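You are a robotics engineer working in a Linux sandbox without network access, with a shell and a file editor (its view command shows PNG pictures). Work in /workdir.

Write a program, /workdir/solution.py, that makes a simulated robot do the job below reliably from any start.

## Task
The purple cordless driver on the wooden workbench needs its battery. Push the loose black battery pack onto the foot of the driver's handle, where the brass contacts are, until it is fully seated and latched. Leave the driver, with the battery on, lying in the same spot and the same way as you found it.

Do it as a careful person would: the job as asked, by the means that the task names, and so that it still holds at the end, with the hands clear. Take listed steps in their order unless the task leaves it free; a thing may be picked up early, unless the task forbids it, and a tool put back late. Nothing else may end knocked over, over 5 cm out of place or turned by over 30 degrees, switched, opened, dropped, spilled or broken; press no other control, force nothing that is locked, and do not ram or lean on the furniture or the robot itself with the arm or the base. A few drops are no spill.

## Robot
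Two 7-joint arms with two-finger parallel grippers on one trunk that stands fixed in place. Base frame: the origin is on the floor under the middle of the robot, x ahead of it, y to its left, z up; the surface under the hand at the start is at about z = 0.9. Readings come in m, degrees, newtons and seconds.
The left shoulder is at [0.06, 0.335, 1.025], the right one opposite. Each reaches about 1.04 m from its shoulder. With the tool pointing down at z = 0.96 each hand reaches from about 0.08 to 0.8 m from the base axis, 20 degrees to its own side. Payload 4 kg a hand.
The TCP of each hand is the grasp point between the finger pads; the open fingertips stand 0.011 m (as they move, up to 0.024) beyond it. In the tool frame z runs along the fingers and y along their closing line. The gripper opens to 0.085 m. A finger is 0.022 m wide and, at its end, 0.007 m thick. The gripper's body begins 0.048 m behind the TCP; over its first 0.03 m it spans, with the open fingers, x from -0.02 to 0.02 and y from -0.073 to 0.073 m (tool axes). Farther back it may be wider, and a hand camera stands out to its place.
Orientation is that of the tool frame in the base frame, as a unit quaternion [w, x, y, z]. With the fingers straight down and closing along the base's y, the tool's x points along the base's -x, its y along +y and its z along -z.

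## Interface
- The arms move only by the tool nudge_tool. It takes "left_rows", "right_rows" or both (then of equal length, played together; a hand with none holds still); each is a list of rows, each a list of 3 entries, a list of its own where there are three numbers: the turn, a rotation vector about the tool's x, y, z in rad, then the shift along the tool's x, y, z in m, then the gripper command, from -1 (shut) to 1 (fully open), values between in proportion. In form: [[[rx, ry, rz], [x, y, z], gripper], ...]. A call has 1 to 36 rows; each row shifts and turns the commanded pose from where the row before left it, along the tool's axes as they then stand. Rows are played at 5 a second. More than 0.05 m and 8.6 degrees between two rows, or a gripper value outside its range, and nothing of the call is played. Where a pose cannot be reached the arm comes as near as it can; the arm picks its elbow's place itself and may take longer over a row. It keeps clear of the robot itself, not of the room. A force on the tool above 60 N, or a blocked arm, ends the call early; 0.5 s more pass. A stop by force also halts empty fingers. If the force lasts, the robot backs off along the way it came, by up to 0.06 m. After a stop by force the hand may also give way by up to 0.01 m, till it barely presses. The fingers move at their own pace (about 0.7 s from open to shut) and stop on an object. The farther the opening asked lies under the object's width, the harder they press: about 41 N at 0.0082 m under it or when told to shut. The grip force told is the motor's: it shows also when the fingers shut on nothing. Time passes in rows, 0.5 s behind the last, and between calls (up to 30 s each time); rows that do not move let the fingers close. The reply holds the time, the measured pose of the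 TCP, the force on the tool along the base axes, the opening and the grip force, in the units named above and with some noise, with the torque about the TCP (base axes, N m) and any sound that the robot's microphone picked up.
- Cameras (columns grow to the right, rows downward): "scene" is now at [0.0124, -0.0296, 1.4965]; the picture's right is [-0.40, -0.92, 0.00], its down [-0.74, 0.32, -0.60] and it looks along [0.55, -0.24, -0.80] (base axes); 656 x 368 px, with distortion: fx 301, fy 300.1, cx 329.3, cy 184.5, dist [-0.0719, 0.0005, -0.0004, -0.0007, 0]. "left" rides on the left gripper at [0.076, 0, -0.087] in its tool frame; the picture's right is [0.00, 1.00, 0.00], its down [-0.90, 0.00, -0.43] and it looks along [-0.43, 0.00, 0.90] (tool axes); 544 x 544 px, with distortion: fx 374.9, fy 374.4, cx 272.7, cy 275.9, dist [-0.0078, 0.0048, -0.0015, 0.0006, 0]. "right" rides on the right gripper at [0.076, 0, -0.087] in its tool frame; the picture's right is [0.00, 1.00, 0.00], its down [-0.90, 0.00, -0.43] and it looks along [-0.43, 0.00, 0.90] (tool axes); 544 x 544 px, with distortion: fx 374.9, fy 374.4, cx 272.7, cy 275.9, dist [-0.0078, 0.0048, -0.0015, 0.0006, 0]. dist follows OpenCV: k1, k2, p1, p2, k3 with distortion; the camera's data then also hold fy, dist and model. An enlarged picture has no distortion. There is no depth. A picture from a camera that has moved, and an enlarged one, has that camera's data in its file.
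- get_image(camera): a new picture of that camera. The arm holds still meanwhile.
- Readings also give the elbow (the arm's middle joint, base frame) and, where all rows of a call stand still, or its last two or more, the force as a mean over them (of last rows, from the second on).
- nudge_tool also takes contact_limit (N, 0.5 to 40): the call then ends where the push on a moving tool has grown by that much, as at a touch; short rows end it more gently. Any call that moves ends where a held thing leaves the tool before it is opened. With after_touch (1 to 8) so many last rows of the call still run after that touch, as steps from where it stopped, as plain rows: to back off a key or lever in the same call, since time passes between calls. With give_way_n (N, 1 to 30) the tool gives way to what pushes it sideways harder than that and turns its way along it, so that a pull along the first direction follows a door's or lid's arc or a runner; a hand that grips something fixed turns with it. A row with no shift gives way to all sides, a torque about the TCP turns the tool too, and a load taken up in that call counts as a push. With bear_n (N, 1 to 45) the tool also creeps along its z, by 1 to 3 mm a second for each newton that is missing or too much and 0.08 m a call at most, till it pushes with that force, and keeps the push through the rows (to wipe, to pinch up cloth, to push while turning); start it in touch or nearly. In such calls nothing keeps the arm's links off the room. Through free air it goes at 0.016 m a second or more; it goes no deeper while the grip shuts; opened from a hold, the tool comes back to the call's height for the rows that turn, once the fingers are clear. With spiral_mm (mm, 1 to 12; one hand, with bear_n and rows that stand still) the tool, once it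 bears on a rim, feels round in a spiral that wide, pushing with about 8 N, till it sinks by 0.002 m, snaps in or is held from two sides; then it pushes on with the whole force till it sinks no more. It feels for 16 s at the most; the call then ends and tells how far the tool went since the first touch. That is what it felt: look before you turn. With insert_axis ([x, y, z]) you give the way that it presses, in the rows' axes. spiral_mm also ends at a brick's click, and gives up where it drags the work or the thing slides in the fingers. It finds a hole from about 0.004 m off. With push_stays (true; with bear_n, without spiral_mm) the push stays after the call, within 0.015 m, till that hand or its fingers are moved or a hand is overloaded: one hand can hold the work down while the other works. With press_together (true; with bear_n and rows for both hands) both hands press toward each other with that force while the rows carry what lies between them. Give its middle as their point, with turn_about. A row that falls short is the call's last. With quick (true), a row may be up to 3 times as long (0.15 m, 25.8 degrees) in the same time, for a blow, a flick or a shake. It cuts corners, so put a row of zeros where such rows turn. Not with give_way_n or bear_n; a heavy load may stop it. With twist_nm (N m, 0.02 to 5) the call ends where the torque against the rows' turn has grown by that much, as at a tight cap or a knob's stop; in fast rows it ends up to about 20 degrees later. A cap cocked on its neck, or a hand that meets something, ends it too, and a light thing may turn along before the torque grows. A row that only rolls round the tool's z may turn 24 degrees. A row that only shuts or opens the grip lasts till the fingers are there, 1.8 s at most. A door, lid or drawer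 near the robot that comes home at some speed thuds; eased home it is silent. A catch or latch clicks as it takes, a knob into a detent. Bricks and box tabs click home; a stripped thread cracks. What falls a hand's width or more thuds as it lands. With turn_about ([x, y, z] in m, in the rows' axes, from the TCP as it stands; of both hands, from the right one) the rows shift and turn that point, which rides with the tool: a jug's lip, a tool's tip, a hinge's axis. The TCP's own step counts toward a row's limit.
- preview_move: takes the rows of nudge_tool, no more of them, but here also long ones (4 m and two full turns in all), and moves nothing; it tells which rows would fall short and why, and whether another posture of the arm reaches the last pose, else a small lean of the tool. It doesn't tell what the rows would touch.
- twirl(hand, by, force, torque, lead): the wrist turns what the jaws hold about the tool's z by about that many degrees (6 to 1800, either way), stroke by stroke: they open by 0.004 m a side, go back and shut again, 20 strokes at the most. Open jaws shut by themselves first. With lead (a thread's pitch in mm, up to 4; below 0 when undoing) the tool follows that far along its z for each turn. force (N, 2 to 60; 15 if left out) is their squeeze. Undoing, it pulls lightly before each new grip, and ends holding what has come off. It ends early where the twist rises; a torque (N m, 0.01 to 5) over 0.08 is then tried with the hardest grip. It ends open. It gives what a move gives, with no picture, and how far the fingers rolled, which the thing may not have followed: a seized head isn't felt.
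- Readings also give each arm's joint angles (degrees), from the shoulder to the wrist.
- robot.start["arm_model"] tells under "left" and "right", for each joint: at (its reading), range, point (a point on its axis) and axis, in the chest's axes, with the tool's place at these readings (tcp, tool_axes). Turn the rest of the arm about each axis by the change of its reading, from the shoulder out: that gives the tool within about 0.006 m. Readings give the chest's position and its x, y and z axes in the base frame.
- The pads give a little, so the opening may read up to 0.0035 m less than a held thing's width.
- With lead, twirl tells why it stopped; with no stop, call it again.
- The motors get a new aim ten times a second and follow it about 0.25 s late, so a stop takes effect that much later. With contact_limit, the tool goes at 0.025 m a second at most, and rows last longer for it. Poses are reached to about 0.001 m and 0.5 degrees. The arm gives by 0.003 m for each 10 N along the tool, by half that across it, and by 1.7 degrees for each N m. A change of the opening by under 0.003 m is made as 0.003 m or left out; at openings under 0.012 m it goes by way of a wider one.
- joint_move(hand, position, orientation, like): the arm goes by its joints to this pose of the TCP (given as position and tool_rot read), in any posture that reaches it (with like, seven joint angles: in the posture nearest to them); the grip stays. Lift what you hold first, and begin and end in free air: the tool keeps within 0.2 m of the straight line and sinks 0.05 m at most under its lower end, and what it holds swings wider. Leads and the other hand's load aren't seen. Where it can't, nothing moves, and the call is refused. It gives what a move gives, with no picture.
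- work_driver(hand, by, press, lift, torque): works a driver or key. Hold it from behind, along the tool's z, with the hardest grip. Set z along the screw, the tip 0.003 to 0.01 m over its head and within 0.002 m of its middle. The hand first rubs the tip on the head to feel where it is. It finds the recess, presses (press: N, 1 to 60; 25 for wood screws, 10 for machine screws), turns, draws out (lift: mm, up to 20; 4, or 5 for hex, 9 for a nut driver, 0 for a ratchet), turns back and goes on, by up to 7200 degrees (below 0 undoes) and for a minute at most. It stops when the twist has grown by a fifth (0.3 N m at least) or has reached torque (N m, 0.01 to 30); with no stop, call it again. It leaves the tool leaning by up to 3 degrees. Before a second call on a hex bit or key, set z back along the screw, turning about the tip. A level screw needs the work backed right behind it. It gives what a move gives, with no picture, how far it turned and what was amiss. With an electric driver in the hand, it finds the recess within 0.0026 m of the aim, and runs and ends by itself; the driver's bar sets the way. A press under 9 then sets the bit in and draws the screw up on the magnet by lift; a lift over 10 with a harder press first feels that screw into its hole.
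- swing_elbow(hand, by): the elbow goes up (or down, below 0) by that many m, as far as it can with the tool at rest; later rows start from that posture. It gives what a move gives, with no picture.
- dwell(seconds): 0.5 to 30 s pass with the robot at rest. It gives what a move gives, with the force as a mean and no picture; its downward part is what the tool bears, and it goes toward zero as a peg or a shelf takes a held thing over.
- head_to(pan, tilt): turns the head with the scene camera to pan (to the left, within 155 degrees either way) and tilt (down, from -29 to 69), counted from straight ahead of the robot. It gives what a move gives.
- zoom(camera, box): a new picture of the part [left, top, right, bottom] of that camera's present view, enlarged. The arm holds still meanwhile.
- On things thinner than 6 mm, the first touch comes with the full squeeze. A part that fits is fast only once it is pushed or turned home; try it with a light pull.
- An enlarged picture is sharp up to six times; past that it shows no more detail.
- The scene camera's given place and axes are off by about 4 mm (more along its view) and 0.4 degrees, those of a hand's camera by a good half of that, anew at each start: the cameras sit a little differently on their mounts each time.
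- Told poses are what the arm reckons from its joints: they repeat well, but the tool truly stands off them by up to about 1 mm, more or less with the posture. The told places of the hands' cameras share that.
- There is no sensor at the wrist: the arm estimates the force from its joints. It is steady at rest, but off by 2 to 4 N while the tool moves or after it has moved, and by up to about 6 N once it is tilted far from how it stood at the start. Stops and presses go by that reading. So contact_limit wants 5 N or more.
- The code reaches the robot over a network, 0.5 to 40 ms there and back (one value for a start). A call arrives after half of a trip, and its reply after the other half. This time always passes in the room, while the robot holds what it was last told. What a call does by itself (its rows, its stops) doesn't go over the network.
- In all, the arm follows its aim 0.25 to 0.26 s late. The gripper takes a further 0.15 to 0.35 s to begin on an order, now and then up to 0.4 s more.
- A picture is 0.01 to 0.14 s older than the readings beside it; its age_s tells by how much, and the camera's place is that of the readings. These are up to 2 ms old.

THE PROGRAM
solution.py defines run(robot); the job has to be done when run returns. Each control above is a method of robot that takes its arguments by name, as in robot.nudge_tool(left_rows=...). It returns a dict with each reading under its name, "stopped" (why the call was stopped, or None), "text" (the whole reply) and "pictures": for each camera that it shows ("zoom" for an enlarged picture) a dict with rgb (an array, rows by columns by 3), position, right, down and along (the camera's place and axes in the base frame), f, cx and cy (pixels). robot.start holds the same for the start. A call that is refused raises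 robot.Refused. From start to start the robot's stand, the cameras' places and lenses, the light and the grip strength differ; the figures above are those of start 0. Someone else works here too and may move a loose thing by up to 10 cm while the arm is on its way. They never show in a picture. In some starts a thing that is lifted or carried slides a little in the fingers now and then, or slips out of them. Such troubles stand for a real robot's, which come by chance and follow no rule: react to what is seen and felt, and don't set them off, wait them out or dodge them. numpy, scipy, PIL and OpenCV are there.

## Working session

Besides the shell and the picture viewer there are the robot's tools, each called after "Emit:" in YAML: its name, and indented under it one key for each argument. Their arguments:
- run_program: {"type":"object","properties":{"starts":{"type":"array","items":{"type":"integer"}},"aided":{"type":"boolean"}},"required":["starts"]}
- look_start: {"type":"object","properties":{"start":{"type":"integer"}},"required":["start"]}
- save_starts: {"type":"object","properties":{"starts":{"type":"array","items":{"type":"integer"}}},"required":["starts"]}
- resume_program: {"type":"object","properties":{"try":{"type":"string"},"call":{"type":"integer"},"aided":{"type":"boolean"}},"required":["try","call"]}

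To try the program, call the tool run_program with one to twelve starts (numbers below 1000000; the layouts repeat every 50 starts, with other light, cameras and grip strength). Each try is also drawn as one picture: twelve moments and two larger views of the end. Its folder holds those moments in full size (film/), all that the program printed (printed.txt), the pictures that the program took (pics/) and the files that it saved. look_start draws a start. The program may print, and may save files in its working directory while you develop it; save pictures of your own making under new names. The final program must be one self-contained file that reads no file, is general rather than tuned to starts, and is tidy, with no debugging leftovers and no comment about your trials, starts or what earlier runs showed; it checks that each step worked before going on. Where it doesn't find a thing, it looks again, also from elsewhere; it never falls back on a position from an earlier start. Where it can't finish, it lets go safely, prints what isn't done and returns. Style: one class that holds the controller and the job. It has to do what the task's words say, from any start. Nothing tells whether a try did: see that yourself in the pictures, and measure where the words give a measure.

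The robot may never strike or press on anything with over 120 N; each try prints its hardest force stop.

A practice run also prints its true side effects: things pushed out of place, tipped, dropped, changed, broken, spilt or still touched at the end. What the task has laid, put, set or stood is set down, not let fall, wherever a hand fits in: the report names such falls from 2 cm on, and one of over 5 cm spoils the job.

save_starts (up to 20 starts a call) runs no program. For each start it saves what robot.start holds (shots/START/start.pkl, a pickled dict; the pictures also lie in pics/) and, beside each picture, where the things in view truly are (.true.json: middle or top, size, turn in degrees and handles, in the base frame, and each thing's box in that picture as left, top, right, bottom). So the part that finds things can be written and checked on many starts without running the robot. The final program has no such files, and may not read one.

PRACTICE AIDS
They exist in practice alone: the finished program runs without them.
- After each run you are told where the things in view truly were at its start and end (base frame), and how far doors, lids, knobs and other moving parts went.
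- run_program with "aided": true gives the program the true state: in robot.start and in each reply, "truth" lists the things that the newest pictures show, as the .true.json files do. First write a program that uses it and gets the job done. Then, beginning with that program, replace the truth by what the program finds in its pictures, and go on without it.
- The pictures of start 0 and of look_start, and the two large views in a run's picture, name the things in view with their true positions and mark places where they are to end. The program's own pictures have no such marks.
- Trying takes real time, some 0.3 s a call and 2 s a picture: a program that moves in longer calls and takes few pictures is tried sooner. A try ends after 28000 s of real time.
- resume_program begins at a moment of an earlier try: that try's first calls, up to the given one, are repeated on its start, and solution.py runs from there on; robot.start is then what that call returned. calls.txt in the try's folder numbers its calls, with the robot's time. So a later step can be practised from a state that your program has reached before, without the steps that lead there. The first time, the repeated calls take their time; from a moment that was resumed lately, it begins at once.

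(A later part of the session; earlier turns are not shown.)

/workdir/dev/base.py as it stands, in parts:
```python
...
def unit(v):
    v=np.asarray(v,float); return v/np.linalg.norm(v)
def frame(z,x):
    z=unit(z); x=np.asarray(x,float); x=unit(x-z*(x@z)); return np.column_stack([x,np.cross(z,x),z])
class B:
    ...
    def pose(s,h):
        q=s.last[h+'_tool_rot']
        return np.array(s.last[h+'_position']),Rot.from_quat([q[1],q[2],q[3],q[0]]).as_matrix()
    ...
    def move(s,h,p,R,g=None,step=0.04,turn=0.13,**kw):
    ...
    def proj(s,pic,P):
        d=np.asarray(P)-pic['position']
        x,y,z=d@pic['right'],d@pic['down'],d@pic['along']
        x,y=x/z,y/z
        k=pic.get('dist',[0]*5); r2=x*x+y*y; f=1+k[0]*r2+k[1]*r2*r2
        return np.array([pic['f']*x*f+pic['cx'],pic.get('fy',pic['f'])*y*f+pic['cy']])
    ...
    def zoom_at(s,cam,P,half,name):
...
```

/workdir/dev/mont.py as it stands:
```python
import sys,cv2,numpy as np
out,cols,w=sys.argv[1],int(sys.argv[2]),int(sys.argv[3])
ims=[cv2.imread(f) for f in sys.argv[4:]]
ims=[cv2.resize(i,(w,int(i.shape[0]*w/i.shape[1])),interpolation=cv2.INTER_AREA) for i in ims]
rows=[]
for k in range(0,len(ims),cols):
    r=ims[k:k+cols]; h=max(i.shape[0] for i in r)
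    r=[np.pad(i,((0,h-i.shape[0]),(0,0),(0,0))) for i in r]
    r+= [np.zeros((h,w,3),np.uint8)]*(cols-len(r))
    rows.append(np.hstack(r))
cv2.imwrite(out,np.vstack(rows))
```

```bash
cd /workdir; cat dev/base.py > solution.py; cat >> solution.py <<'EOF'
def tr(o):
    for t in o.get('truth',[]):
        if t['name'] in('battery pack','cordless driver'): print('   ',{k:v for k,v in t.items() if k not in('size','box')})
def run(robot):
    b=B(robot)
    D=np.array([0.592,-0.0795,0.928]); Bt=np.array([0.813,0.106,0.921])
    X=unit([-1,-1,0]); Z=unit([1,-1,0]); dn=np.array([0,0,-1.]); up=-dn
    b.move('left',[0.40,0.35,1.15],frame(dn,[0,-1,0]))
    b.move('right',[0.5,-0.15,1.15],frame(dn,-X))
    t=np.radians(45); z=dn*np.cos(t)-X*np.sin(t); R=frame(z,up)
    b.move('right',Bt-0.08*z+[0,0,0.03],R)
    G=Bt+[0,0,0.008]
    b.move('right',G-0.05*z,R,step=0.02)
    b.move('right',G,R,step=0.01)
    o=b.move('right',G,R,g=-1)
    p,R=b.pose('right')
    Rb=np.column_stack([-X,-Z,up]); Rtb=R.T@Rb; ptb=R.T@(Bt-p)
    print('in hand',ptb)
    b.zoom_at('right',Bt,270,'r_held')
    b.move('right',Bt+[0,0,0.12],R,step=0.02)
    th=np.radians(20)
    Rr=Rot.from_rotvec(X*th).as_matrix()
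    if (Rr@-Z)[2]<0: Rr=Rr.T
    axis=D+0.0575*Z
    Z2=Rr@Z
    C=axis+Rr@(D-0.0595*X-0.0855*Z-axis)
    Rb2=np.column_stack([-X,np.cross(-Z2,-X),-Z2])
    R2=Rb2@Rtb.T
    tcp=lambda gap: C-Z2*(0.021+gap)-R2@ptb
    b.move('right',tcp(0.10)+[0,0,0.04],R)
    b.move('right',tcp(0.10),R2)
    ph=np.radians(15)
    RL=frame(dn*np.cos(ph)+Z*np.sin(ph),Z)
    H=D-0.066*X-0.03*Z+[0,0,-0.001]
    b.move('left',H-0.13*RL[:,2],RL,g=0.6)
    b.zoom_at('left',H,270,'l_0')
    b.move('left',H,RL,step=0.015)
    o=b.move('left',H,RL,g=-1)
    b.zoom_at('left',H,270,'l_1')
    p,R=b.pose('left')
    b.move('left',axis+Rr@(p-axis),Rr@R,step=0.01,turn=0.05)
    print(robot.dwell(seconds=0.5)['text'])
    b.zoom_at('left',H,270,'l_2')
    b.move('right',tcp(0.015),R2,step=0.02)
    b.last=robot.head_to(pan=0,tilt=45)
    b.zoom_at('scene',C,40,'s_0')
    b.zoom_at('left',H,270,'l_3')
    b.zoom_at('right',H,270,'r_3')
    tr(robot.get_image(camera='scene'))
EOF
```

```text
(no output)
```

Emit:
run_program:
  starts: [0]
  aided: true

```text
start 0: the program ran to its end; ended at 37 s after 31 calls; force stops 0; side effects: driver is still touched; battery is still touched; picture: runs/007_start0/film.png
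truly, at the start (base frame, m): cordless driver middle [0.592, -0.079, 0.928], turned -135.0 degrees; weathered deck board middle [0.339, -0.368, 0.911], turned -137.0 degrees; paint brush middle [0.46, -0.403, 0.908], turned 49.0 degrees; driver trigger middle [0.626, -0.059, 0.928], slid to -0.0 (shut 0.0, open 0.007)
truly, at the end (base frame, m): cordless driver middle [0.594, -0.083, 0.946], turned -135.0 degrees; battery pack middle [0.556, 0.041, 0.99], turned 45.0 degrees; driver trigger middle [0.627, -0.062, 0.943], slid to -0.0 (shut 0.0, open 0.007); scaled hose barb middle [0.884, -0.007, 0.922], turned 45.0 degrees; scaled return nozzle middle [0.955, 0.064, 0.914], turned 45.0 degrees; heat gun cord middle [0.842, -0.326, 0.91]; heat gun switch middle [0.724, -0.386, 0.981], turned to -0.0 degrees (shut 0.0, open 56.0); heat gun middle [0.772, -0.414, 0.935], turned 35.0 degrees; paint brush middle [0.46, -0.403, 0.908], turned 49.0 degrees
truly, parts that move: driver trigger slides from 0 (shut) to 7 (open) mm: -0 at the start, -0 to -0 on the way, -0 at the end; direction switch turns from 0 (shut) to 56 (open) degrees: 0 at the start, 0 to 0 on the way, 0 at the end; heat gun switch turns from 0 (shut) to 56 (open) degrees: -0 at the start, -0 to -0 on the way, -0 at the end; ultrasonic bath timer knob turns from 0 (shut) to 270 (open) degrees: 0 at the start, 0 to 0 on the way, 0 at the end; ultrasonic bath power button slides from 0 (shut) to 2 (open) mm: -0 at the start, -0 to -0 on the way, -0 at the end; bench grinder switch turns from -7 (shut) to 7 (open) degrees: -7 at the start, -7 to -7 on the way, -7 at the end
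31.4, 34.4, 39.7] pics []
in hand [-0.0072901  -0.00050087  0.00727623]
right move [0.813 0.106 1.041] err [-0.5 -0.9 -1. ] [-0.04  0.1   0.02] None F [-1.0, 1.7, -4.4] gap 0.0601 q [27.2, 55.6, 8.1, 34.9, -27.6, 49.4, 30.6] pics []
right move [0.4926 0.1041 1.0623] err [ 0.5  1.3 -2.8] [ 0.1  -0.24  0.01] None F [-0.7, 0.8, -2.7] gap 0.0601 q [57.2, 16.5, 15.8, 102.5, -18.4, 17.4, 16.8] pics []
right move [0.4926 0.1041 1.0223] err [-0.6  0.4  0. ] [0.27 0.29 0.05] None F [0.1, 0.3, -2.7] gap 0.0601 q [90.1, 40.3, 26.1, 106.2, 89.7, 52.1, -68.3] pics []
left move [0.5937 0.0122 1.0526] err [-0.6 -0.2 -1.5] [ 0.39  0.04 -0.03] None F [-2.8, 3.8, 1.4] gap 0.0685 q [22.4, 34.2, -12.8, 60.9, 4.3, 71.2, 12.1] pics []
left move [ 0.6175 -0.0116  0.927 ] err [ 0.6  0.2 -0.5] [-0.38 -0.03 -0.14] None F [-3.9, 4.8, 2.3] gap 0.0685 q [23.2, 42.9, -12.1, 68.4, 5.3, 54.6, 11.6] pics []
left move [ 0.6175 -0.0116  0.927 ] err [-0.3  0.3  1. ] [ 0.22 -0.    0.22] None F [-3.5, 5.2, 0.8] gap 0.04 q [23.8, 42.8, -11.7, 68.1, 5.7, 55.3, 10.8] pics []
left move [ 0.6209 -0.015   0.9581] err [-0.3 -0.2 -1.2] [-0.13 -0.05  0.13] None F [-0.2, 0.9, -4.1] gap 0.04 q [31.0, 62.9, -7.5, 18.6, 8.0, 103.5, 11.5] pics []
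time_s: 33.6
left_position: [0.6208, -0.0154, 0.9569]
left_tool_rot: [-0.018, 0.923, -0.381, -0.04]
left_ft_force: [-1.5, 0.8, -4.2]
left_mean force: [-1.03, 1.23, -3.54]
left_wrist_torque: [-0.04, -0.23, -0.16]
left_finger_gap: 0.04
left_grip_force: 40.2
left_joint angles: [31.1, 63.0, -7.5, 18.4, 8.0, 103.6, 11.7]
left_elbow: [0.3839, 0.141, 1.2169]
right_position: [0.4924, 0.1043, 1.0224]
right_tool_rot: [0.371, 0.617, 0.492, 0.49]
right_ft_force: [-0.3, 0.0, -4.7]
right_mean force: [-0.43, 0.12, -4.61]
right_wrist_torque: [0.18, 0.18, 0.27]
right_finger_gap: 0.0601
right_grip_force: 39.9
right_joint angles: [90.2, 40.4, 26.2, 106.3, 89.9, 52.3, -68.5]
right_elbow: [0.065, -0.0549, 1.3428]
chest position: [0.0001, -0.0, 1.0248]
chest axes: [[1.0, 0.0, -0.0001], [0.0, 1.0, 0.0], [0.0001, 0.0, 1.0]]
head pan, tilt: [-23.4, 53.4]
right move [0.5491 0.0476 0.9932] err [-0.5 -0.   0.2] [ 0.13 -0.04 -0.09] None F [-1.8, 0.9, -3.3] gap 0.0601 q [82.3, 42.2, 28.2, 113.3, 106.2, 47.8, -83.9] pics []
    {'name': 'cordless driver', 'centre': [0.594, -0.083, 0.946], 'yaw': -135.0, 'tilt': 70, 'foot_top_z': [0.891, 1.001], 'handles': [[0.624, -0.019, 0.955]]}
    {'name': 'battery pack', 'centre': [0.556, 0.041, 0.99], 'yaw': 45.0, 'tilt': 70, 'foot_top_z': [0.954, 1.025]}
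```

```bash
cd /workdir; R=runs/007_start0; python3 dev/mont.py pics/a.png 3 520 $R/l_0.png $R/l_1.png $R/l_3.png $R/r_held.png $R/r_3.png $R/s_0.png; head -8 $R/printed.txt; tail -12 $R/calls.txt
```

```text
left move [0.4  0.35 1.15] err [-0.2  0.7  0. ] [-0.32  0.    0.32] None F [-2.6, 2.2, 1.6] gap 0.0853 q [-15.5, 4.0, -12.7, 83.4, 0.6, 92.7, 92.6] pics []
right move [ 0.5  -0.15  1.15] err [ 0.  -0.4 -0.7] [-0.13  0.32 -0.23] None F [-0.6, -0.7, 0.2] gap 0.0853 q [31.9, 23.4, 17.6, 58.5, -6.9, 99.3, 28.0] pics []
right move [0.773  0.066  1.0076] err [-0.3  1.5  3. ] [ 0.1  -0.08  0.36] None F [-1.3, 0.7, 1.2] gap 0.0853 q [24.7, 46.5, 3.3, 59.3, -32.1, 35.1, 42.0] pics []
right move [0.788  0.081  0.9644] err [ 0.6 -0.2 -1.1] [ 0.27 -0.31 -0.16] None F [-1.0, 0.1, -1.3] gap 0.0853 q [24.8, 51.7, 2.0, 57.8, -32.6, 31.1, 42.9] pics []
right move [0.813 0.106 0.929] err [-0.1  0.4 -0.2] [-0.25 -0.02 -0.16] None F [0.0, 0.6, 1.3] gap 0.0853 q [26.7, 59.1, 4.2, 48.1, -31.5, 33.4, 39.4] pics []
right move [0.813 0.106 0.929] err [ 0.4 -0.3  2.3] [-0.25  0.21  0.25] None F [-1.0, 1.9, 2.1] gap 0.0601 q [26.3, 59.2, 3.9, 47.3, -31.4, 34.4, 39.7] pics []
in hand [-0.0072901  -0.00050087  0.00727623]
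right move [0.813 0.106 1.041] err [-0.5 -0.9 -1. ] [-0.04  0.1   0.02] None F [-1.0, 1.7, -4.4] gap 0.0601 q [27.2, 55.6, 8.1, 34.9, -27.6, 49.4, 30.6] pics []
20 33.6 s dwell
21 33.6 s get_image
22 33.6 s zoom
23 35.9 s nudge_tool
24 37.1 s head_to
25 37.1 s get_image
26 37.1 s zoom
27 37.2 s get_image
28 37.2 s zoom
29 37.2 s get_image
30 37.2 s zoom
31 37.3 s get_image
```

View /workdir/pics/a.png

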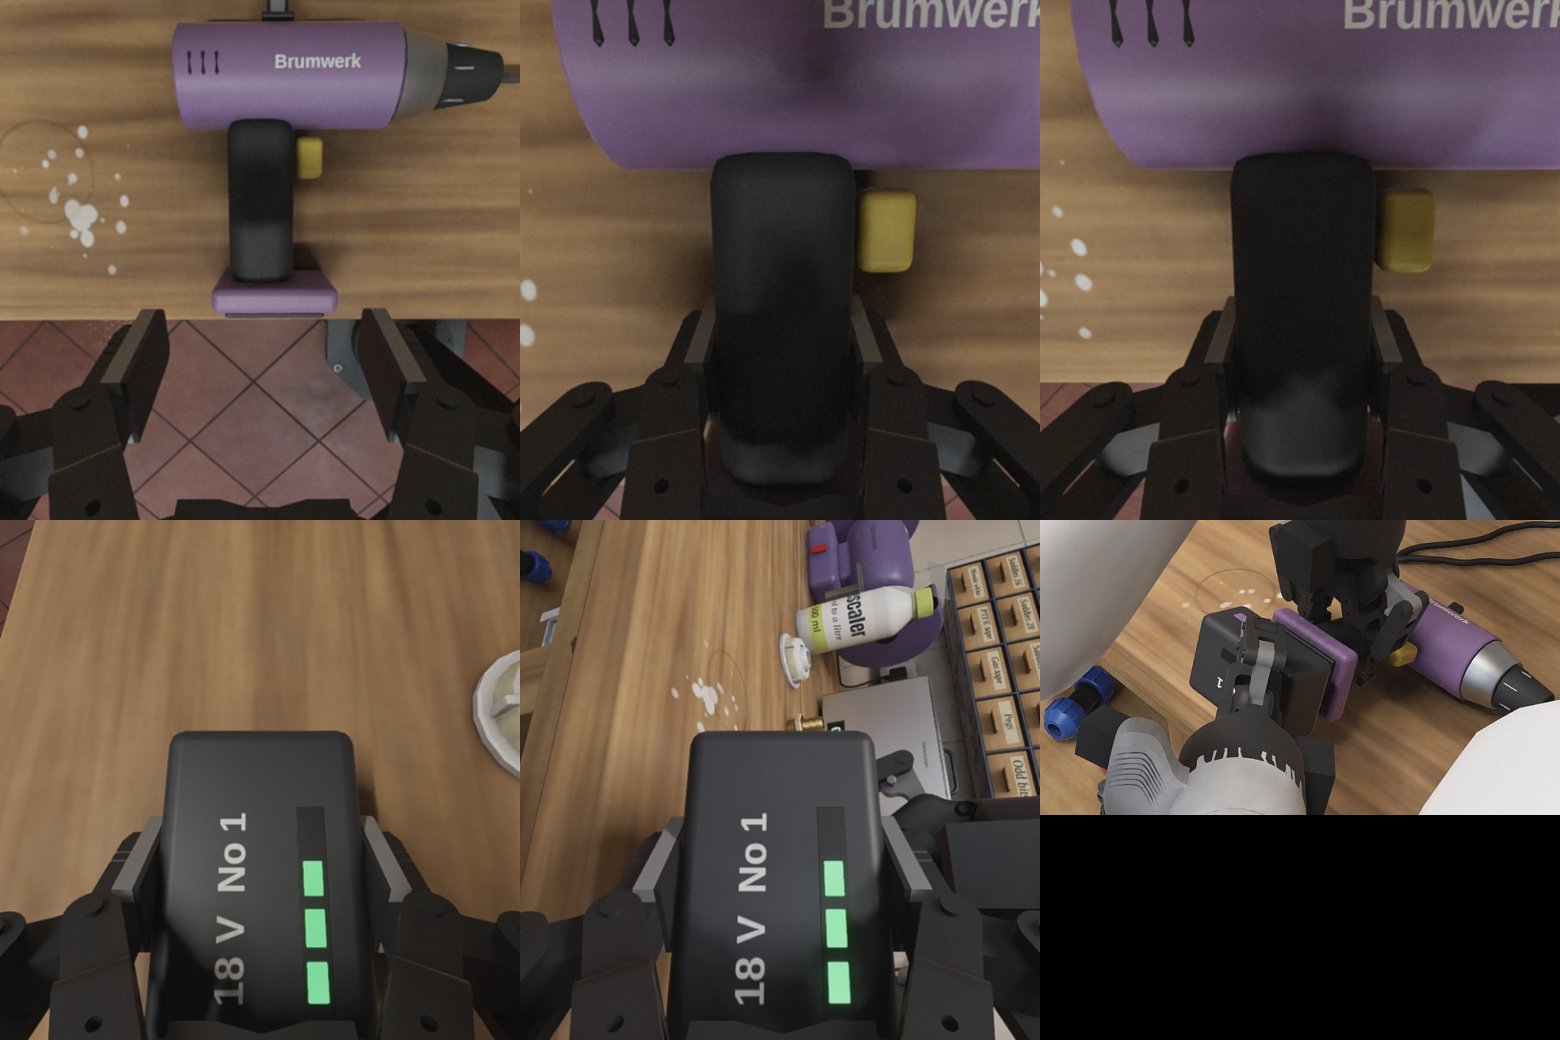

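```bash
cd /workdir; cat >> dev/base.py <<'EOF'
def tr(o):
    for t in o.get('truth',[]):
        if t['name'] in('battery pack','cordless driver'): print('   ',{k:v for k,v in t.items() if k not in('size','box')})
STD=('time_s','left_','right_','chest','head','left joints','right joints')
def extra(o):
    return [l for l in o['text'].split('\n') if not l.startswith(STD)]
EOF
cat dev/base.py > solution.py; cat >> solution.py <<'EOF'
def run(robot):
    b=B(robot); b.grip={'left':-1,'right':-1}
    b.last=robot.dwell(seconds=0.5)
    X=unit([-1,-1,0]); Z=unit([1,-1,0]); dn=np.array([0,0,-1.]); up=-dn
    th=np.radians(20); Z2=Z*np.cos(th)+dn*np.sin(th); Y2=np.cross(Z2,X); M=np.column_stack([X,Y2,Z2])
    p0,R=b.pose('right'); l0,_=b.pose('left')
    d=R.T@Z2
    def show(o):
        print('r',(M.T@(np.array(o['right_position'])-p0)*1000).round(1),'l',(M.T@(np.array(o['left_position'])-l0)*1000).round(1),'Fr',(M.T@o['right_ft_force']).round(1),'Fl',(M.T@o['left_ft_force']).round(1),'Tr',(M.T@o['right_wrist_torque']).round(2),o['stopped'],extra(o),[k for k in o if k not in robot.start])
    show(robot.nudge_tool(right_rows=[[[0,0,0],(d*0.008).tolist(),-1]]))
    for i in range(18):
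        o=robot.nudge_tool(right_rows=[[[0,0,0],(d*0.002).tolist(),-1]]); show(o)
        if abs(np.array(o['right_ft_force'])@Z2)>48: break
    b.last=o
    b.zoom_at('scene',p0,40,'s_0')
    tr(robot.get_image(camera='scene'))
    for i in range(8):
        o=robot.nudge_tool(right_rows=[[[0,0,0],(-d*0.004).tolist(),-1]]); show(o)
        if (np.array(o['right_ft_force'])@Z2)>10: break
EOF
```

```text
(no output)
```

Emit:
resume_program:
  try: "runs/007_start0"
  call: 24
  aided: true

```text
start 0: the program ran to its end; ended at 58 s after 31 calls; force stops 0; side effects: driver is still touched; battery is still touched; picture: runs/008_start0/film.png
truly, at the start (base frame, m): cordless driver middle [0.592, -0.079, 0.928], turned -135.0 degrees; weathered deck board middle [0.339, -0.368, 0.911], turned -137.0 degrees; paint brush middle [0.46, -0.403, 0.908], turned 49.0 degrees; driver trigger middle [0.626, -0.059, 0.928], slid to -0.0 (shut 0.0, open 0.007)
truly, at the end (base frame, m): cordless driver middle [0.595, -0.084, 0.946], turned -135.0 degrees; battery pack middle [0.564, 0.033, 0.985], turned 45.0 degrees; driver trigger middle [0.628, -0.063, 0.943], slid to -0.0 (shut 0.0, open 0.007); direction switch middle [0.701, -0.109, 0.919], turned to 0.1 degrees (shut 0.0, open 56.0); scaled hose barb middle [0.884, -0.007, 0.922], turned 45.0 degrees; scaled return nozzle middle [0.955, 0.064, 0.914], turned 45.0 degrees; heat gun cord middle [0.842, -0.326, 0.91]; heat gun switch middle [0.724, -0.386, 0.981], turned to -0.0 degrees (shut 0.0, open 56.0); heat gun middle [0.772, -0.414, 0.935], turned 35.0 degrees; paint brush middle [0.46, -0.403, 0.908], turned 49.0 degrees
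truly, parts that move: driver trigger slides from 0 (shut) to 7 (open) mm: -0 at the start, -0 to -0 on the way, -0 at the end; direction switch turns from 0 (shut) to 56 (open) degrees: 0 at the start, 0 to 0.1 on the way, 0.1 at the end; heat gun switch turns from 0 (shut) to 56 (open) degrees: -0 at the start, -0 to -0 on the way, -0 at the end; ultrasonic bath timer knob turns from 0 (shut) to 270 (open) degrees: 0 at the start, 0 to 0 on the way, 0 at the end; ultrasonic bath power button slides from 0 (shut) to 2 (open) mm: -0 at the start, -0 to -0 on the way, -0 at the end; bench grinder switch turns from -7 (shut) to 7 (open) degrees: -7 at the start, -7 to -7 on the way, -7 at the end
 [  2.1   2.3 -15.3] Fl [-2.8  3.  11.7] Tr [ 0.25 -0.22  0.15] None [] ["right joints allow a turn about the tool's z of"]
r [-0.8  0.4 20.8] l [ 0.1 -0.9  4.7] Fr [  2.    1.6 -17.5] Fl [-3.3  2.5 15.6] Tr [0.24 0.73 0.1 ] None [] ["right joints allow a turn about the tool's z of"]
r [-1.3  0.5 21.6] l [-0.  -0.9  5.6] Fr [  3.8   0.8 -21.1] Fl [-5.2  2.6 18. ] Tr [0.22 0.76 0.03] None [] ["right joints allow a turn about the tool's z of"]
r [-1.   0.5 22.3] l [ 0.2 -1.1  6. ] Fr [  3.7  -2.  -24.8] Fl [-1.9 -0.5 18.9] Tr [ 0.18  0.65 -0.18] None [] ["right joints allow a turn about the tool's z of"]
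r [-1.4  0.7 23. ] l [-0.1 -1.2  6.6] Fr [  3.   -1.3 -25.1] Fl [-2.4 -0.4 18.2] Tr [ 0.34  0.67 -0.1 ] None [] ["right joints allow a turn about the tool's z of"]
r [-1.6  0.9 24.1] l [-0.1 -1.6  7.3] Fr [  3.6   0.7 -25.4] Fl [-1.3 -0.2 21.9] Tr [0.57 0.71 0.06] None [] ["right joints allow a turn about the tool's z of"]
    {'name': 'cordless driver', 'centre': [0.6, -0.089, 0.945], 'yaw': -134.0, 'tilt': 71, 'foot_top_z': [0.891, 0.999], 'handles': [[0.63, -0.024, 0.954]]}
    {'name': 'battery pack', 'centre': [0.573, 0.026, 0.981], 'yaw': 46.0, 'tilt': 71, 'foot_top_z': [0.945, 1.016]}
r [-1.6  0.8 23.4] l [ 0.1 -1.8  6.2] Fr [  2.9   0.6 -20.8] Fl [-0.1 -0.3 17.1] Tr [ 0.11  0.37 -0.17] None [] ["right joints allow a turn about the tool's z of"]
r [-1.3  0.8 22.1] l [ 0.4 -1.7  5. ] Fr [  1.9   1.7 -16.2] Fl [-3.3  0.9 12.9] Tr [ 0.16  0.38 -0.06] None [] ["right joints allow a turn about the tool's z of"]
r [-1.1  0.7 21.2] l [ 0.6 -1.5  4.1] Fr [ -1.2   2.6 -12.2] Fl [-0.8  2.4  9.5] Tr [-0.06  0.31 -0.11] None [] ["right joints allow a turn about the tool's z of"]
r [-0.6  0.7 20.4] l [ 0.8 -1.3  3.1] Fr [-0.4  3.2 -8.6] Fl [1.1 1.7 5. ] Tr [-0.44  0.18 -0.01] None [] ["right joints allow a turn about the tool's z of"]
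r [-0.6  0.4 19.3] l [ 1.1 -1.5  2. ] Fr [ 0.6  3.1 -5.6] Fl [0.8 1.9 3. ] Tr [-0.5   0.15 -0.03] None [] ["right joints allow a turn about the tool's z of"]
r [ 0.  -0.5 18.3] l [ 0.9 -1.4  1.1] Fr [-0.1  5.8 -1.9] Fl [-1.3  3.4  0.7] Tr [-0.35 -0.09  0.16] None [] ["right joints allow a turn about the tool's z of"]
r [-0.1 -0.9 15.2] l [ 0.4 -0.9  0.1] Fr [-0.6  3.9  1.4] Fl [ 0.8  4.2 -2.3] Tr [-0.39 -0.17 -0.17] None [] ["right joints allow a turn about the tool's z of"]
r [ 0.3 -0.1 12.5] l [ 0.3 -0.6  0.1] Fr [-1.3  5.1  0.9] Fl [-0.7  4.4 -2.6] Tr [-0.13 -0.04 -0.04] None [] ["right joints allow a turn about the tool's z of"]
```

```bash
cd /workdir; cat runs/008*/printed.txt
```

```text
r [-0.1 -0.7  7.2] l [0. 0. 0.] Fr [-0.9  3.5 -0.3] Fl [-0.4  2.9 -0.7] Tr [-0.29  0.05 -0.08] None [] ["right joints allow a turn about the tool's z of"]
r [-0.4 -0.4  9.3] l [0. 0. 0.] Fr [0.6 4.2 0.2] Fl [0.1 3.2 0.2] Tr [-0.19 -0.2  -0.02] None [] ["right joints allow a turn about the tool's z of"]
r [ 0.1 -0.4 12. ] l [0. 0. 0.] Fr [0.1 4.2 0.4] Fl [ 0.9  1.5 -1.6] Tr [-0.25 -0.16 -0.09] None [] ["right joints allow a turn about the tool's z of"]
r [ 0.1 -0.8 13.5] l [0. 0. 0.] Fr [-0.8  2.8 -0.2] Fl [-1.2  3.2 -1.3] Tr [-0.33 -0.   -0.26] None [] ["right joints allow a turn about the tool's z of"]
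r [-0.3 -0.9 15.5] l [ 0.1  0.1 -0. ] Fr [0.3 3.6 0.3] Fl [-0.2  1.7 -1.6] Tr [-0.31 -0.15 -0.17] None [] ["right joints allow a turn about the tool's z of"]
r [-0.1 -0.2 15.9] l [-0.1  0.1  0.4] Fr [ 0.1  3.8 -2.3] Fl [-1.6  2.8  1.7] Tr [-0.17 -0.06 -0.11] None [] ["right joints allow a turn about the tool's z of"]
r [-0.1 -0.2 16.3] l [ 0.4 -0.   1. ] Fr [ 1.1  3.8 -4.3] Fl [-3.3  2.5  2.4] Tr [-0.11 -0.06 -0.1 ] None [] ["right joints allow a turn about the tool's z of"]
r [-0.4 -0.2 16.9] l [ 0.3 -0.1  1.3] Fr [ 1.1  4.5 -6.6] Fl [-1.6  2.6  3.7] Tr [-0.17  0.14 -0.04] None [] ["right joints allow a turn about the tool's z of"]
r [-0.6  0.1 17.6] l [ 0.1 -0.1  2. ] Fr [ 0.8  3.4 -8. ] Fl [-2.3  3.1  6.9] Tr [ 0.08  0.1  -0.04] None [] ["right joints allow a turn about the tool's z of"]
r [-0.7  0.  18.1] l [ 0.1 -0.2  2.6] Fr [  0.8   3.1 -11.4] Fl [0.4 3.2 7.9] Tr [-0.05  0.3  -0.09] None [] ["right joints allow a turn about the tool's z of"]
r [-1.3  0.5 18.7] l [-0.4 -0.2  3.3] Fr [  2.3   2.4 -10.9] Fl [-3.   3.4  8.5] Tr [-0.   -0.2   0.11] None [] ["right joints allow a turn about the tool's z of"]
r [-1.1  0.6 18.9] l [-0.1 -0.3  3.4] Fr [  2.6   2.3 -10.7] Fl [-2.8  0.9  8.8] Tr [-0.07 -0.39  0.14] None [] ["right joints allow a turn about the tool's z of"]
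r [-0.8  0.4 19.5] l [ 0.2 -0.4  3.8] Fr [  1.3   2.4 -16. ] Fl [-1.6  1.8 13.2] Tr [0.07 0.47 0.05] None [] ["right joints allow a turn about the tool's z of"]
r [-0.7  0.6 20.1] l [ 0.4 -0.5  4.3] Fr [  2.1   2.3 -15.3] Fl [-2.8  3.  11.7] Tr [ 0.25 -0.22  0.15] None [] ["right joints allow a turn about the tool's z of"]
r [-0.8  0.4 20.8] l [ 0.1 -0.9  4.7] Fr [  2.    1.6 -17.5] Fl [-3.3  2.5 15.6] Tr [0.24 0.73 0.1 ] None [] ["right joints allow a turn about the tool's z of"]
r [-1.3  0.5 21.6] l [-0.  -0.9  5.6] Fr [  3.8   0.8 -21.1] Fl [-5.2  2.6 18. ] Tr [0.22 0.76 0.03] None [] ["right joints allow a turn about the tool's z of"]
r [-1.   0.5 22.3] l [ 0.2 -1.1  6. ] Fr [  3.7  -2.  -24.8] Fl [-1.9 -0.5 18.9] Tr [ 0.18  0.65 -0.18] None [] ["right joints allow a turn about the tool's z of"]
r [-1.4  0.7 23. ] l [-0.1 -1.2  6.6] Fr [  3.   -1.3 -25.1] Fl [-2.4 -0.4 18.2] Tr [ 0.34  0.67 -0.1 ] None [] ["right joints allow a turn about the tool's z of"]
r [-1.6  0.9 24.1] l [-0.1 -1.6  7.3] Fr [  3.6   0.7 -25.4] Fl [-1.3 -0.2 21.9] Tr [0.57 0.71 0.06] None [] ["right joints allow a turn about the tool's z of"]
    {'name': 'cordless driver', 'centre': [0.6, -0.089, 0.945], 'yaw': -134.0, 'tilt': 71, 'foot_top_z': [0.891, 0.999], 'handles': [[0.63, -0.024, 0.954]]}
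    {'name': 'battery pack', 'centre': [0.573, 0.026, 0.981], 'yaw': 46.0, 'tilt': 71, 'foot_top_z': [0.945, 1.016]}
r [-1.6  0.8 23.4] l [ 0.1 -1.8  6.2] Fr [  2.9   0.6 -20.8] Fl [-0.1 -0.3 17.1] Tr [ 0.11  0.37 -0.17] None [] ["right joints allow a turn about the tool's z of"]
r [-1.3  0.8 22.1] l [ 0.4 -1.7  5. ] Fr [  1.9   1.7 -16.2] Fl [-3.3  0.9 12.9] Tr [ 0.16  0.38 -0.06] None [] ["right joints allow a turn about the tool's z of"]
r [-1.1  0.7 21.2] l [ 0.6 -1.5  4.1] Fr [ -1.2   2.6 -12.2] Fl [-0.8  2.4  9.5] Tr [-0.06  0.31 -0.11] None [] ["right joints allow a turn about the tool's z of"]
r [-0.6  0.7 20.4] l [ 0.8 -1.3  3.1] Fr [-0.4  3.2 -8.6] Fl [1.1 1.7 5. ] Tr [-0.44  0.18 -0.01] None [] ["right joints allow a turn about the tool's z of"]
r [-0.6  0.4 19.3] l [ 1.1 -1.5  2. ] Fr [ 0.6  3.1 -5.6] Fl [0.8 1.9 3. ] Tr [-0.5   0.15 -0.03] None [] ["right joints allow a turn about the tool's z of"]
r [ 0.  -0.5 18.3] l [ 0.9 -1.4  1.1] Fr [-0.1  5.8 -1.9] Fl [-1.3  3.4  0.7] Tr [-0.35 -0.09  0.16] None [] ["right joints allow a turn about the tool's z of"]
r [-0.1 -0.9 15.2] l [ 0.4 -0.9  0.1] Fr [-0.6  3.9  1.4] Fl [ 0.8  4.2 -2.3] Tr [-0.39 -0.17 -0.17] None [] ["right joints allow a turn about the tool's z of"]
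r [ 0.3 -0.1 12.5] l [ 0.3 -0.6  0.1] Fr [-1.3  5.1  0.9] Fl [-0.7  4.4 -2.6] Tr [-0.13 -0.04 -0.04] None [] ["right joints allow a turn about the tool's z of"]
```

```bash
cd /workdir; cat dev/base.py > solution.py; cat >> solution.py <<'EOF'
def run(robot):
    b=B(robot); b.grip={'left':-1,'right':-1}
    b.last=robot.dwell(seconds=0.5)
    X=unit([-1,-1,0]); Z=unit([1,-1,0]); dn=np.array([0,0,-1.]); up=-dn
    th=np.radians(20); Z2=Z*np.cos(th)+dn*np.sin(th); Y2=np.cross(Z2,X); M=np.column_stack([X,Y2,Z2])
    p0,R=b.pose('right'); l0,RL=b.pose('left')
    d=R.T@Z2; dl=RL.T@Z2
    def show(o):
        print('r',(M.T@(np.array(o['right_position'])-p0)*1000).round(1),'l',(M.T@(np.array(o['left_position'])-l0)*1000).round(1),'Fr',(M.T@o['right_ft_force']).round(1),'Fl',(M.T@o['left_ft_force']).round(1),'Tr',(M.T@o['right_wrist_torque']).round(2),o['stopped'],extra(o))
    show(robot.nudge_tool(right_rows=[[[0,0,0],(d*0.012+R.T@(X*0.002+Y2*0.0005)).tolist(),-1]]))
    for i in range(16):
        o=robot.nudge_tool(right_rows=[[[0,0,0],(d*0.003).tolist(),-1]],left_rows=[[[0,0,0],(-dl*0.001*(i>0)).tolist(),-1]]); show(o)
        if abs(np.array(o['right_ft_force'])@Z2)>50: break
    b.last=o
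    b.zoom_at('scene',p0,40,'s_0')
    tr(robot.get_image(camera='scene'))
    for i in range(9):
        o=robot.nudge_tool(right_rows=[[[0,0,0],(-d*0.006).tolist(),-1]],left_rows=[[[0,0,0],(dl*0.0015).tolist(),-1]]); show(o)
        if (np.array(o['right_ft_force'])@Z2)>10: break
    tr(robot.get_image(camera='scene'))
EOF
```

```text
(no output)
```

Emit:
resume_program:
  try: "runs/007_start0"
  call: 24
  aided: true

```text
start 0: the program ran to its end; ended at 57 s after 31 calls; force stops 0; side effects: driver is still touched; battery is still touched; picture: runs/009_start0/film.png
truly, at the start (base frame, m): cordless driver middle [0.592, -0.079, 0.928], turned -135.0 degrees; weathered deck board middle [0.339, -0.368, 0.911], turned -137.0 degrees; paint brush middle [0.46, -0.403, 0.908], turned 49.0 degrees; driver trigger middle [0.626, -0.059, 0.928], slid to -0.0 (shut 0.0, open 0.007)
truly, at the end (base frame, m): cordless driver middle [0.591, -0.082, 0.947], turned -135.0 degrees; battery pack middle [0.562, 0.03, 0.986], turned 45.0 degrees; driver trigger middle [0.624, -0.062, 0.944], slid to -0.0 (shut 0.0, open 0.007); direction switch middle [0.696, -0.107, 0.918], turned to 0.1 degrees (shut 0.0, open 56.0); scaled hose barb middle [0.884, -0.007, 0.922], turned 45.0 degrees; scaled return nozzle middle [0.955, 0.064, 0.914], turned 45.0 degrees; ultrasonic bath timer knob middle [0.956, -0.127, 0.932], turned to 0.0 degrees (shut 0.0, open 270.0); heat gun cord middle [0.842, -0.326, 0.91]; heat gun switch middle [0.724, -0.386, 0.981], turned to -0.0 degrees (shut 0.0, open 56.0); paint brush middle [0.46, -0.403, 0.908], turned 49.0 degrees; heat gun middle [0.772, -0.414, 0.935], turned 35.0 degrees
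truly, parts that move: driver trigger slides from 0 (shut) to 7 (open) mm: -0 at the start, -0 to -0 on the way, -0 at the end; ultrasonic bath timer knob turns from 0 (shut) to 270 (open) degrees: 0 at the start, 0 to 0 on the way, 0 at the end; heat gun switch turns from 0 (shut) to 56 (open) degrees: -0 at the start, -0 to -0 on the way, -0 at the end; direction switch turns from 0 (shut) to 56 (open) degrees: 0.1 at the start, 0.1 to 0.1 on the way, 0.1 at the end
26. ] Fl [-5.9  0.8 22.6] Tr [0.53 0.18 0.01] None []
r [ 0.9  2.3 16.3] l [-0.7 -0.2  0.5] Fr [  8.    2.4 -30.5] Fl [-7.1 -0.7 25.9] Tr [0.74 0.42 0.47] None []
r [ 0.6  2.  17.3] l [-1.5 -0.5  1.4] Fr [  5.3  -2.5 -32.4] Fl [-4.9  2.1 24.2] Tr [ 0.04  0.45 -0.67] None []
r [ 0.2  1.7 20.2] l [-2.3 -0.7  4.1] Fr [  4.   -1.1 -33.6] Fl [-5.3  2.2 26. ] Tr [ 0.48  0.65 -0.21] None []
r [-0.2  1.7 21.7] l [-2.6 -1.2  5.5] Fr [  3.8  -0.4 -35.2] Fl [-4.8  2.6 26.4] Tr [ 0.73  0.73 -0.27] None []
r [-0.6  1.2 25.2] l [-2.7 -1.9  8.8] Fr [  3.7  -1.1 -34. ] Fl [-5.4  3.6 27.6] Tr [ 0.82  0.62 -0.25] None []
r [-0.6  0.5 27.6] l [-3.5 -2.9 11.2] Fr [  4.6  -2.8 -35.1] Fl [-4.7  3.1 28.3] Tr [ 0.61  0.63 -0.34] None []
r [-1.  -0.1 31. ] l [-3.5 -3.6 14. ] Fr [  5.5  -3.6 -34.9] Fl [-5.1  4.8 30.3] Tr [ 0.76  0.29 -0.38] None []
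r [-1.1 -0.1 31.4] l [-3.6 -3.6 14.4] Fr [  3.6  -4.7 -37.7] Fl [-4.6  4.3 30.8] Tr [ 0.69  0.7  -0.41] None []
    {'name': 'cordless driver', 'centre': [0.609, -0.093, 0.945], 'yaw': -134.0, 'tilt': 72, 'foot_top_z': [0.891, 0.999], 'handles': [[0.639, -0.028, 0.954]]}
    {'name': 'battery pack', 'centre': [0.578, 0.02, 0.979], 'yaw': 46.0, 'tilt': 72, 'foot_top_z': [0.944, 1.015]}
r [-0.5 -0.9 31.8] l [-3.5 -4.  15. ] Fr [  2.8  -1.5 -29.1] Fl [-3.6  3.5 30.5] Tr [ 0.86  0.11 -0.31] None []
r [ 0.  -1.1 27.3] l [-2.7 -3.3 10.4] Fr [  3.7  -1.3 -27.6] Fl [-3.5  1.8 28.7] Tr [ 0.63  0.11 -0.39] None []
r [ 0.3 -0.9 22.6] l [-2.3 -2.3  5.7] Fr [  5.5  -3.2 -25.8] Fl [-3.8  3.8 25. ] Tr [ 0.14  0.15 -0.64] None []
r [ 1.1 -0.2 17. ] l [-1.3 -1.1  0.1] Fr [  3.3  -2.7 -24.6] Fl [-4.6  4.  23.3] Tr [-0.13  0.36 -0.5 ] None []
r [ 1.3 -0.4 16. ] l [-0.9 -1.1 -0.6] Fr [  2.7   0.  -17.3] Fl [-3.5  2.4 16. ] Tr [-0.13 -0.06 -0.4 ] None []
r [ 1.6 -0.6 15.1] l [-0.9 -1.  -1.8] Fr [  1.8   0.5 -11.5] Fl [-1.6  3.3  9. ] Tr [-0.62 -0.13 -0.38] None []
r [ 1.8 -0.6 14.4] l [-0.1 -0.9 -2.4] Fr [ 1.1  2.  -4.8] Fl [-1.1  3.8  2.5] Tr [-0.57 -0.42 -0.23] None []
r [ 2.3 -0.7 13.5] l [ 0.6 -1.1 -2.9] Fr [-1.3  3.8  2.8] Fl [ 0.2  4.2 -4.3] Tr [-0.76 -0.49 -0.17] None []
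r [ 3.  -0.5 12.7] l [ 1.6 -0.8 -3.9] Fr [-3.6  5.6 10.6] Fl [  3.3   4.7 -10.8] Tr [-0.68 -0.41  0.02] None []
    {'name': 'cordless driver', 'centre': [0.591, -0.082, 0.947], 'yaw': -135.0, 'tilt': 69, 'foot_top_z': [0.891, 1.004], 'handles': [[0.622, -0.018, 0.957]]}
    {'name': 'battery pack', 'centre': [0.562, 0.03, 0.986], 'yaw': 45.0, 'tilt': 69, 'foot_top_z': [0.95, 1.021]}
```

```bash
cd /workdir; head -19 runs/009*/printed.txt
```

```text
r [ 2.4  0.9 11.2] l [0. 0. 0.] Fr [-1.3  3.2 -0.1] Fl [ 0.8  2.2 -2. ] Tr [-0.32  0.05 -0.11] None []
r [ 2.   0.9 13.9] l [ 0.2 -0.5 -0.3] Fr [ 0.3  5.3 -1.7] Fl [-1.3 -1.   2. ] Tr [-0.2  -0.19 -0.04] None []
r [ 2.   1.3 14.3] l [ 0.2 -0.4  0.1] Fr [ 0.5  4.5 -5.4] Fl [-0.8 -1.1  4.3] Tr [-0.15 -0.   -0.11] None []
r [ 1.8  1.2 14.4] l [ 0.2 -0.5  0.2] Fr [ 0.6  4.8 -7.4] Fl [-1.3 -1.6  5.8] Tr [-0.11 -0.05 -0.09] None []
r [ 1.6  1.7 14.6] l [ 0.  -0.3  0.2] Fr [  2.1   4.8 -12.1] Fl [-3.3  1.2  9.1] Tr [0.04 0.07 0.06] None []
r [ 1.3  2.4 15.3] l [-0.4 -0.1  0.5] Fr [  2.6   4.7 -14. ] Fl [-6.   0.9 11.4] Tr [ 0.01 -0.06 -0.08] None []
r [ 1.2  2.6 15.5] l [-0.5  0.1  0.4] Fr [  3.1   4.  -18. ] Fl [-5.8  2.4 15.8] Tr [-0.1   0.01 -0.13] None []
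r [ 1.3  2.1 16. ] l [-0.4 -0.3  0.4] Fr [  4.7   3.2 -22.4] Fl [-4.9  1.2 20.8] Tr [ 0.45  0.2  -0.04] None ['heard: snap']
r [ 1.1  2.  16.1] l [-0.5 -0.3  0.4] Fr [  6.9   2.6 -26. ] Fl [-5.9  0.8 22.6] Tr [0.53 0.18 0.01] None []
r [ 0.9  2.3 16.3] l [-0.7 -0.2  0.5] Fr [  8.    2.4 -30.5] Fl [-7.1 -0.7 25.9] Tr [0.74 0.42 0.47] None []
r [ 0.6  2.  17.3] l [-1.5 -0.5  1.4] Fr [  5.3  -2.5 -32.4] Fl [-4.9  2.1 24.2] Tr [ 0.04  0.45 -0.67] None []
r [ 0.2  1.7 20.2] l [-2.3 -0.7  4.1] Fr [  4.   -1.1 -33.6] Fl [-5.3  2.2 26. ] Tr [ 0.48  0.65 -0.21] None []
r [-0.2  1.7 21.7] l [-2.6 -1.2  5.5] Fr [  3.8  -0.4 -35.2] Fl [-4.8  2.6 26.4] Tr [ 0.73  0.73 -0.27] None []
r [-0.6  1.2 25.2] l [-2.7 -1.9  8.8] Fr [  3.7  -1.1 -34. ] Fl [-5.4  3.6 27.6] Tr [ 0.82  0.62 -0.25] None []
r [-0.6  0.5 27.6] l [-3.5 -2.9 11.2] Fr [  4.6  -2.8 -35.1] Fl [-4.7  3.1 28.3] Tr [ 0.61  0.63 -0.34] None []
r [-1.  -0.1 31. ] l [-3.5 -3.6 14. ] Fr [  5.5  -3.6 -34.9] Fl [-5.1  4.8 30.3] Tr [ 0.76  0.29 -0.38] None []
r [-1.1 -0.1 31.4] l [-3.6 -3.6 14.4] Fr [  3.6  -4.7 -37.7] Fl [-4.6  4.3 30.8] Tr [ 0.69  0.7  -0.41] None []
    {'name': 'cordless driver', 'centre': [0.609, -0.093, 0.945], 'yaw': -134.0, 'tilt': 72, 'foot_top_z': [0.891, 0.999], 'handles': [[0.639, -0.028, 0.954]]}
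    {'name': 'battery pack', 'centre': [0.578, 0.02, 0.979], 'yaw': 46.0, 'tilt': 72, 'foot_top_z': [0.944, 1.015]}
```

```bash
cd /workdir; cat dev/base.py > solution.py; cat >> solution.py <<'EOF'
UP=np.array([0,0,1.]); 
def thing(o,name):
    for t in o.get('truth',[]):
        if t['name']==name: return t
def rotv(v): return Rot.from_rotvec(v).as_matrix()
class A(B):
    def move(s,h,p,R,g=None,step=0.04,turn=0.13,**kw):
        p=np.asarray(p,float)
        rows=s.rows(h,p,R,g,step,turn)
        if g is not None: s.grip[h]=g
        s.last=s.r.nudge_tool(**{h+'_rows':rows},**kw)
        p1,R1=s.pose(h); e=np.linalg.norm(p1-p)
        print('%.1f'%s.last['time_s'],h,p.round(3),'e%.1f'%(e*1000),s.last['stopped'],'gap',s.last[h+'_finger_gap'],'q',np.round(s.last[h+'_joint angles']).astype(int).tolist(),extra(s.last))
        if e>0.02: raise RuntimeError('short')
        return s.last
    def snap(s,cam,name,P=None,half=100):
        o=s.r.get_image(camera=cam); pic=o['pictures'][cam]; tr_=o.get('truth')
        if P is not None:
            u,v=s.proj(pic,P); H,W=pic['rgb'].shape[:2]; a=half*W/H
            u=np.clip(u,a,W-a); v=np.clip(v,half,H-half)
            z=s.r.zoom(camera=cam,box=[int(u-a),int(v-half),int(u+a),int(v+half)])['pictures']['zoom']
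            pickle.dump(dict(pic=z,truth=tr_,last={k:v for k,v in s.last.items() if k not in('pictures','truth')}),open(name+'_z.pkl','wb'))
        pickle.dump(dict(pic=pic,truth=tr_,last={k:v for k,v in s.last.items() if k not in('pictures','truth')}),open(name+'.pkl','wb'))
        for n in('battery pack','cordless driver'):
            t=thing(o,n)
            if t:
                s.T[n]=t; print('     ',name,n,t['centre'],t['yaw'],t['tilt'])
        return o
def run(robot):
    b=A(robot); b.T={}
    SH={'left':np.array([0.06,0.335,1.025]),'right':np.array([0.06,-0.335,1.025])}
    wr=lambda h,p,R:np.linalg.norm(p-0.3095*R[:,2]-SH[h])
    b.move('left',[0.40,0.35,1.15],frame(-UP,[0,-1,0]))
    b.move('right',[0.36,-0.33,1.15],frame(-UP,[0.3,1,0]))
    b.last=robot.head_to(pan=-2,tilt=40)
    b.snap('scene','scene',[0.74,-0.05,0.93],70)
    def bat():
        t=b.T['battery pack']; y=np.radians(t['yaw']); return np.array(t['centre']),np.array([np.cos(y),np.sin(y),0])
    def drv():
        t=b.T['cordless driver']; y=np.radians(t['yaw']); X=np.array([np.cos(y),np.sin(y),0]); return np.array(t['centre']),X,np.cross(UP,X)
    def plan():
        Bt,bx=bat(); G=Bt+0.008*UP-0.012*bx
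        for t in np.radians(np.arange(45,66,2)):
            R=frame(-UP*np.cos(t)+bx*np.sin(t),UP)
            if wr('right',G,R)<0.712: break
        print('tilt',np.degrees(t)); return G,R
    G,R=plan()
    b.move('right',G-0.11*R[:,2]+0.04*UP,R)
    b.snap('right','bat_far')
    G,R=plan()
    b.move('right',G-0.065*R[:,2]+0.005*UP,R,step=0.02)
    b.snap('right','bat_near')
    G,R=plan()
    b.move('right',G,R,step=0.012)
    b.move('right',G,R,g=-1)
    b.snap('right','bat_held')
    p,R=b.pose('right'); Bt,bx=bat()
    Rb=frame(UP,bx); Rtb=R.T@Rb; ptb=R.T@(Bt-p)
    b.move('right',p+0.075*UP,R,step=0.02)
    if b.last['right_finger_gap']<0.05:
        b.snap('right','lost'); b.snap('scene','lost_s'); return
    D,X,Z=drv()
    th=np.radians(15); Rr=rotv(-X*th)
    if (Rr@-Z)[2]<0: Rr=Rr.T
    Z2=Rr@Z; R2=frame(-Z2,-X)@Rtb.T
    Rs=frame(UP,-X)@Rtb.T
    b.move('right',D+0.05*X-0.07*Z+0.075*UP,Rs)
    if b.last['right_finger_gap']<0.05:
        b.snap('right','lost'); b.snap('scene','lost_s'); return
    b.move('right',D+0.05*X-0.10*Z+0.065*UP,R2)
    b.snap('right','bat_stage')
    def planl():
        D,X,Z=drv(); H=D-0.066*X-0.033*Z+0.002*UP; axis=D+0.0575*Z
        for ph in np.radians(np.arange(15,26,2)):
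            RL=frame(-UP*np.cos(ph)+Z*np.sin(ph),Z)
            w=wr('left',axis+Rr@(H-axis),Rr@RL)
            if w<0.715: break
        print('phi',np.degrees(ph),w); return H,RL,max(0,w-0.722)
    H,RL,over=planl()
    b.move('left',H-0.14*RL[:,2],RL,g=0.6)
    b.snap('left','drv_far')
    H,RL,over=planl()
    b.move('left',H-0.065*RL[:,2],RL,step=0.02)
    b.snap('left','drv_near')
    H,RL,over=planl()
    b.move('left',H,RL,step=0.012)
    b.move('left',H,RL,g=-1)
    b.snap('left','drv_held')
    D,X,Z=drv(); axis=D+0.0575*Z
    pl,Rl=b.pose('left'); sh=-Z*over*1.1
    b.move('left',axis+Rr@(pl-axis)+sh,Rr@Rl,step=0.01,turn=0.05)
    b.snap('left','drv_rolled')
    p2,Rl2=b.pose('left')
    C=p2+Rl2@Rl.T@(D-0.0592*X-0.0855*Z-pl)
    tcp=lambda gap: C-Z2*(0.021+gap)-R2@ptb
    b.move('right',tcp(0.025)+0.105*X,R2,step=0.02)
    b.snap('right','foot',C,70)
    b.move('right',tcp(0.02),R2,step=0.02)
    b.snap('right','pre')
    b.snap('scene','pre_s',C,40)
    b.move('right',tcp(0.004),R2,step=0.008)
    b.move('right',tcp(0.003),R2,step=0.008)
    M=np.column_stack([X,np.cross(Z2,X),Z2]); p0,R=b.pose('right'); l0,RL=b.pose('left'); d=R.T@Z2; dl=RL.T@Z2
    f0=np.array(b.last['right_ft_force']); g0=np.array(b.last['left_ft_force']); q0=np.array(b.last['left_joint angles']); r0=np.array(b.last['right_joint angles'])
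    def show(o):
        print('r',(M.T@(np.array(o['right_position'])-p0)*1000).round(1),'l',(M.T@(np.array(o['left_position'])-l0)*1000).round(1),'Fr',(M.T@(o['right_ft_force']-f0)).round(1),'Fl',(M.T@(o['left_ft_force']-g0)).round(1),(o['left_joint angles']-q0).round(1),(o['right_joint angles']-r0).round(1),o['stopped'] or '',o.get('heard',''))
    n=0; ok=False
    for i in range(20):
        o=robot.nudge_tool(right_rows=[[[0,0,0],(d*0.0025).tolist(),-1]],left_rows=[[[0,0,0],(-dl*0.001).tolist(),-1]]); show(o); n+=1
        if 'snap' in o['text']: ok=True; break
        if abs((o['right_ft_force']-f0)@Z2)>45: break
    print('RESULT',ok,(o['right_ft_force']-f0)@Z2)
    b.last=robot.nudge_tool(right_rows=[[[0,0,0],(-d*(0.0025*n-0.003)/5).tolist(),-1]]*5,left_rows=[[[0,0,0],(dl*0.001*n/5).tolist(),-1]]*5); show(b.last)
    b.snap('scene','post_s',C,40)
    if not ok: return
    p,R=b.pose('right')
    b.move('right',p,R,g=0.7)
    b.move('right',p-0.08*R[:,2],R,step=0.015)
    b.snap('right','seated')
    b.move('left',pl+0.001*UP,Rl,step=0.008,turn=0.04)
    b.move('left',pl+0.001*UP,Rl,g=0.5)
    b.move('left',pl-0.14*Rl[:,2],Rl,step=0.02)
    b.snap('left','end')
EOF
```

```text
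(no output)
```

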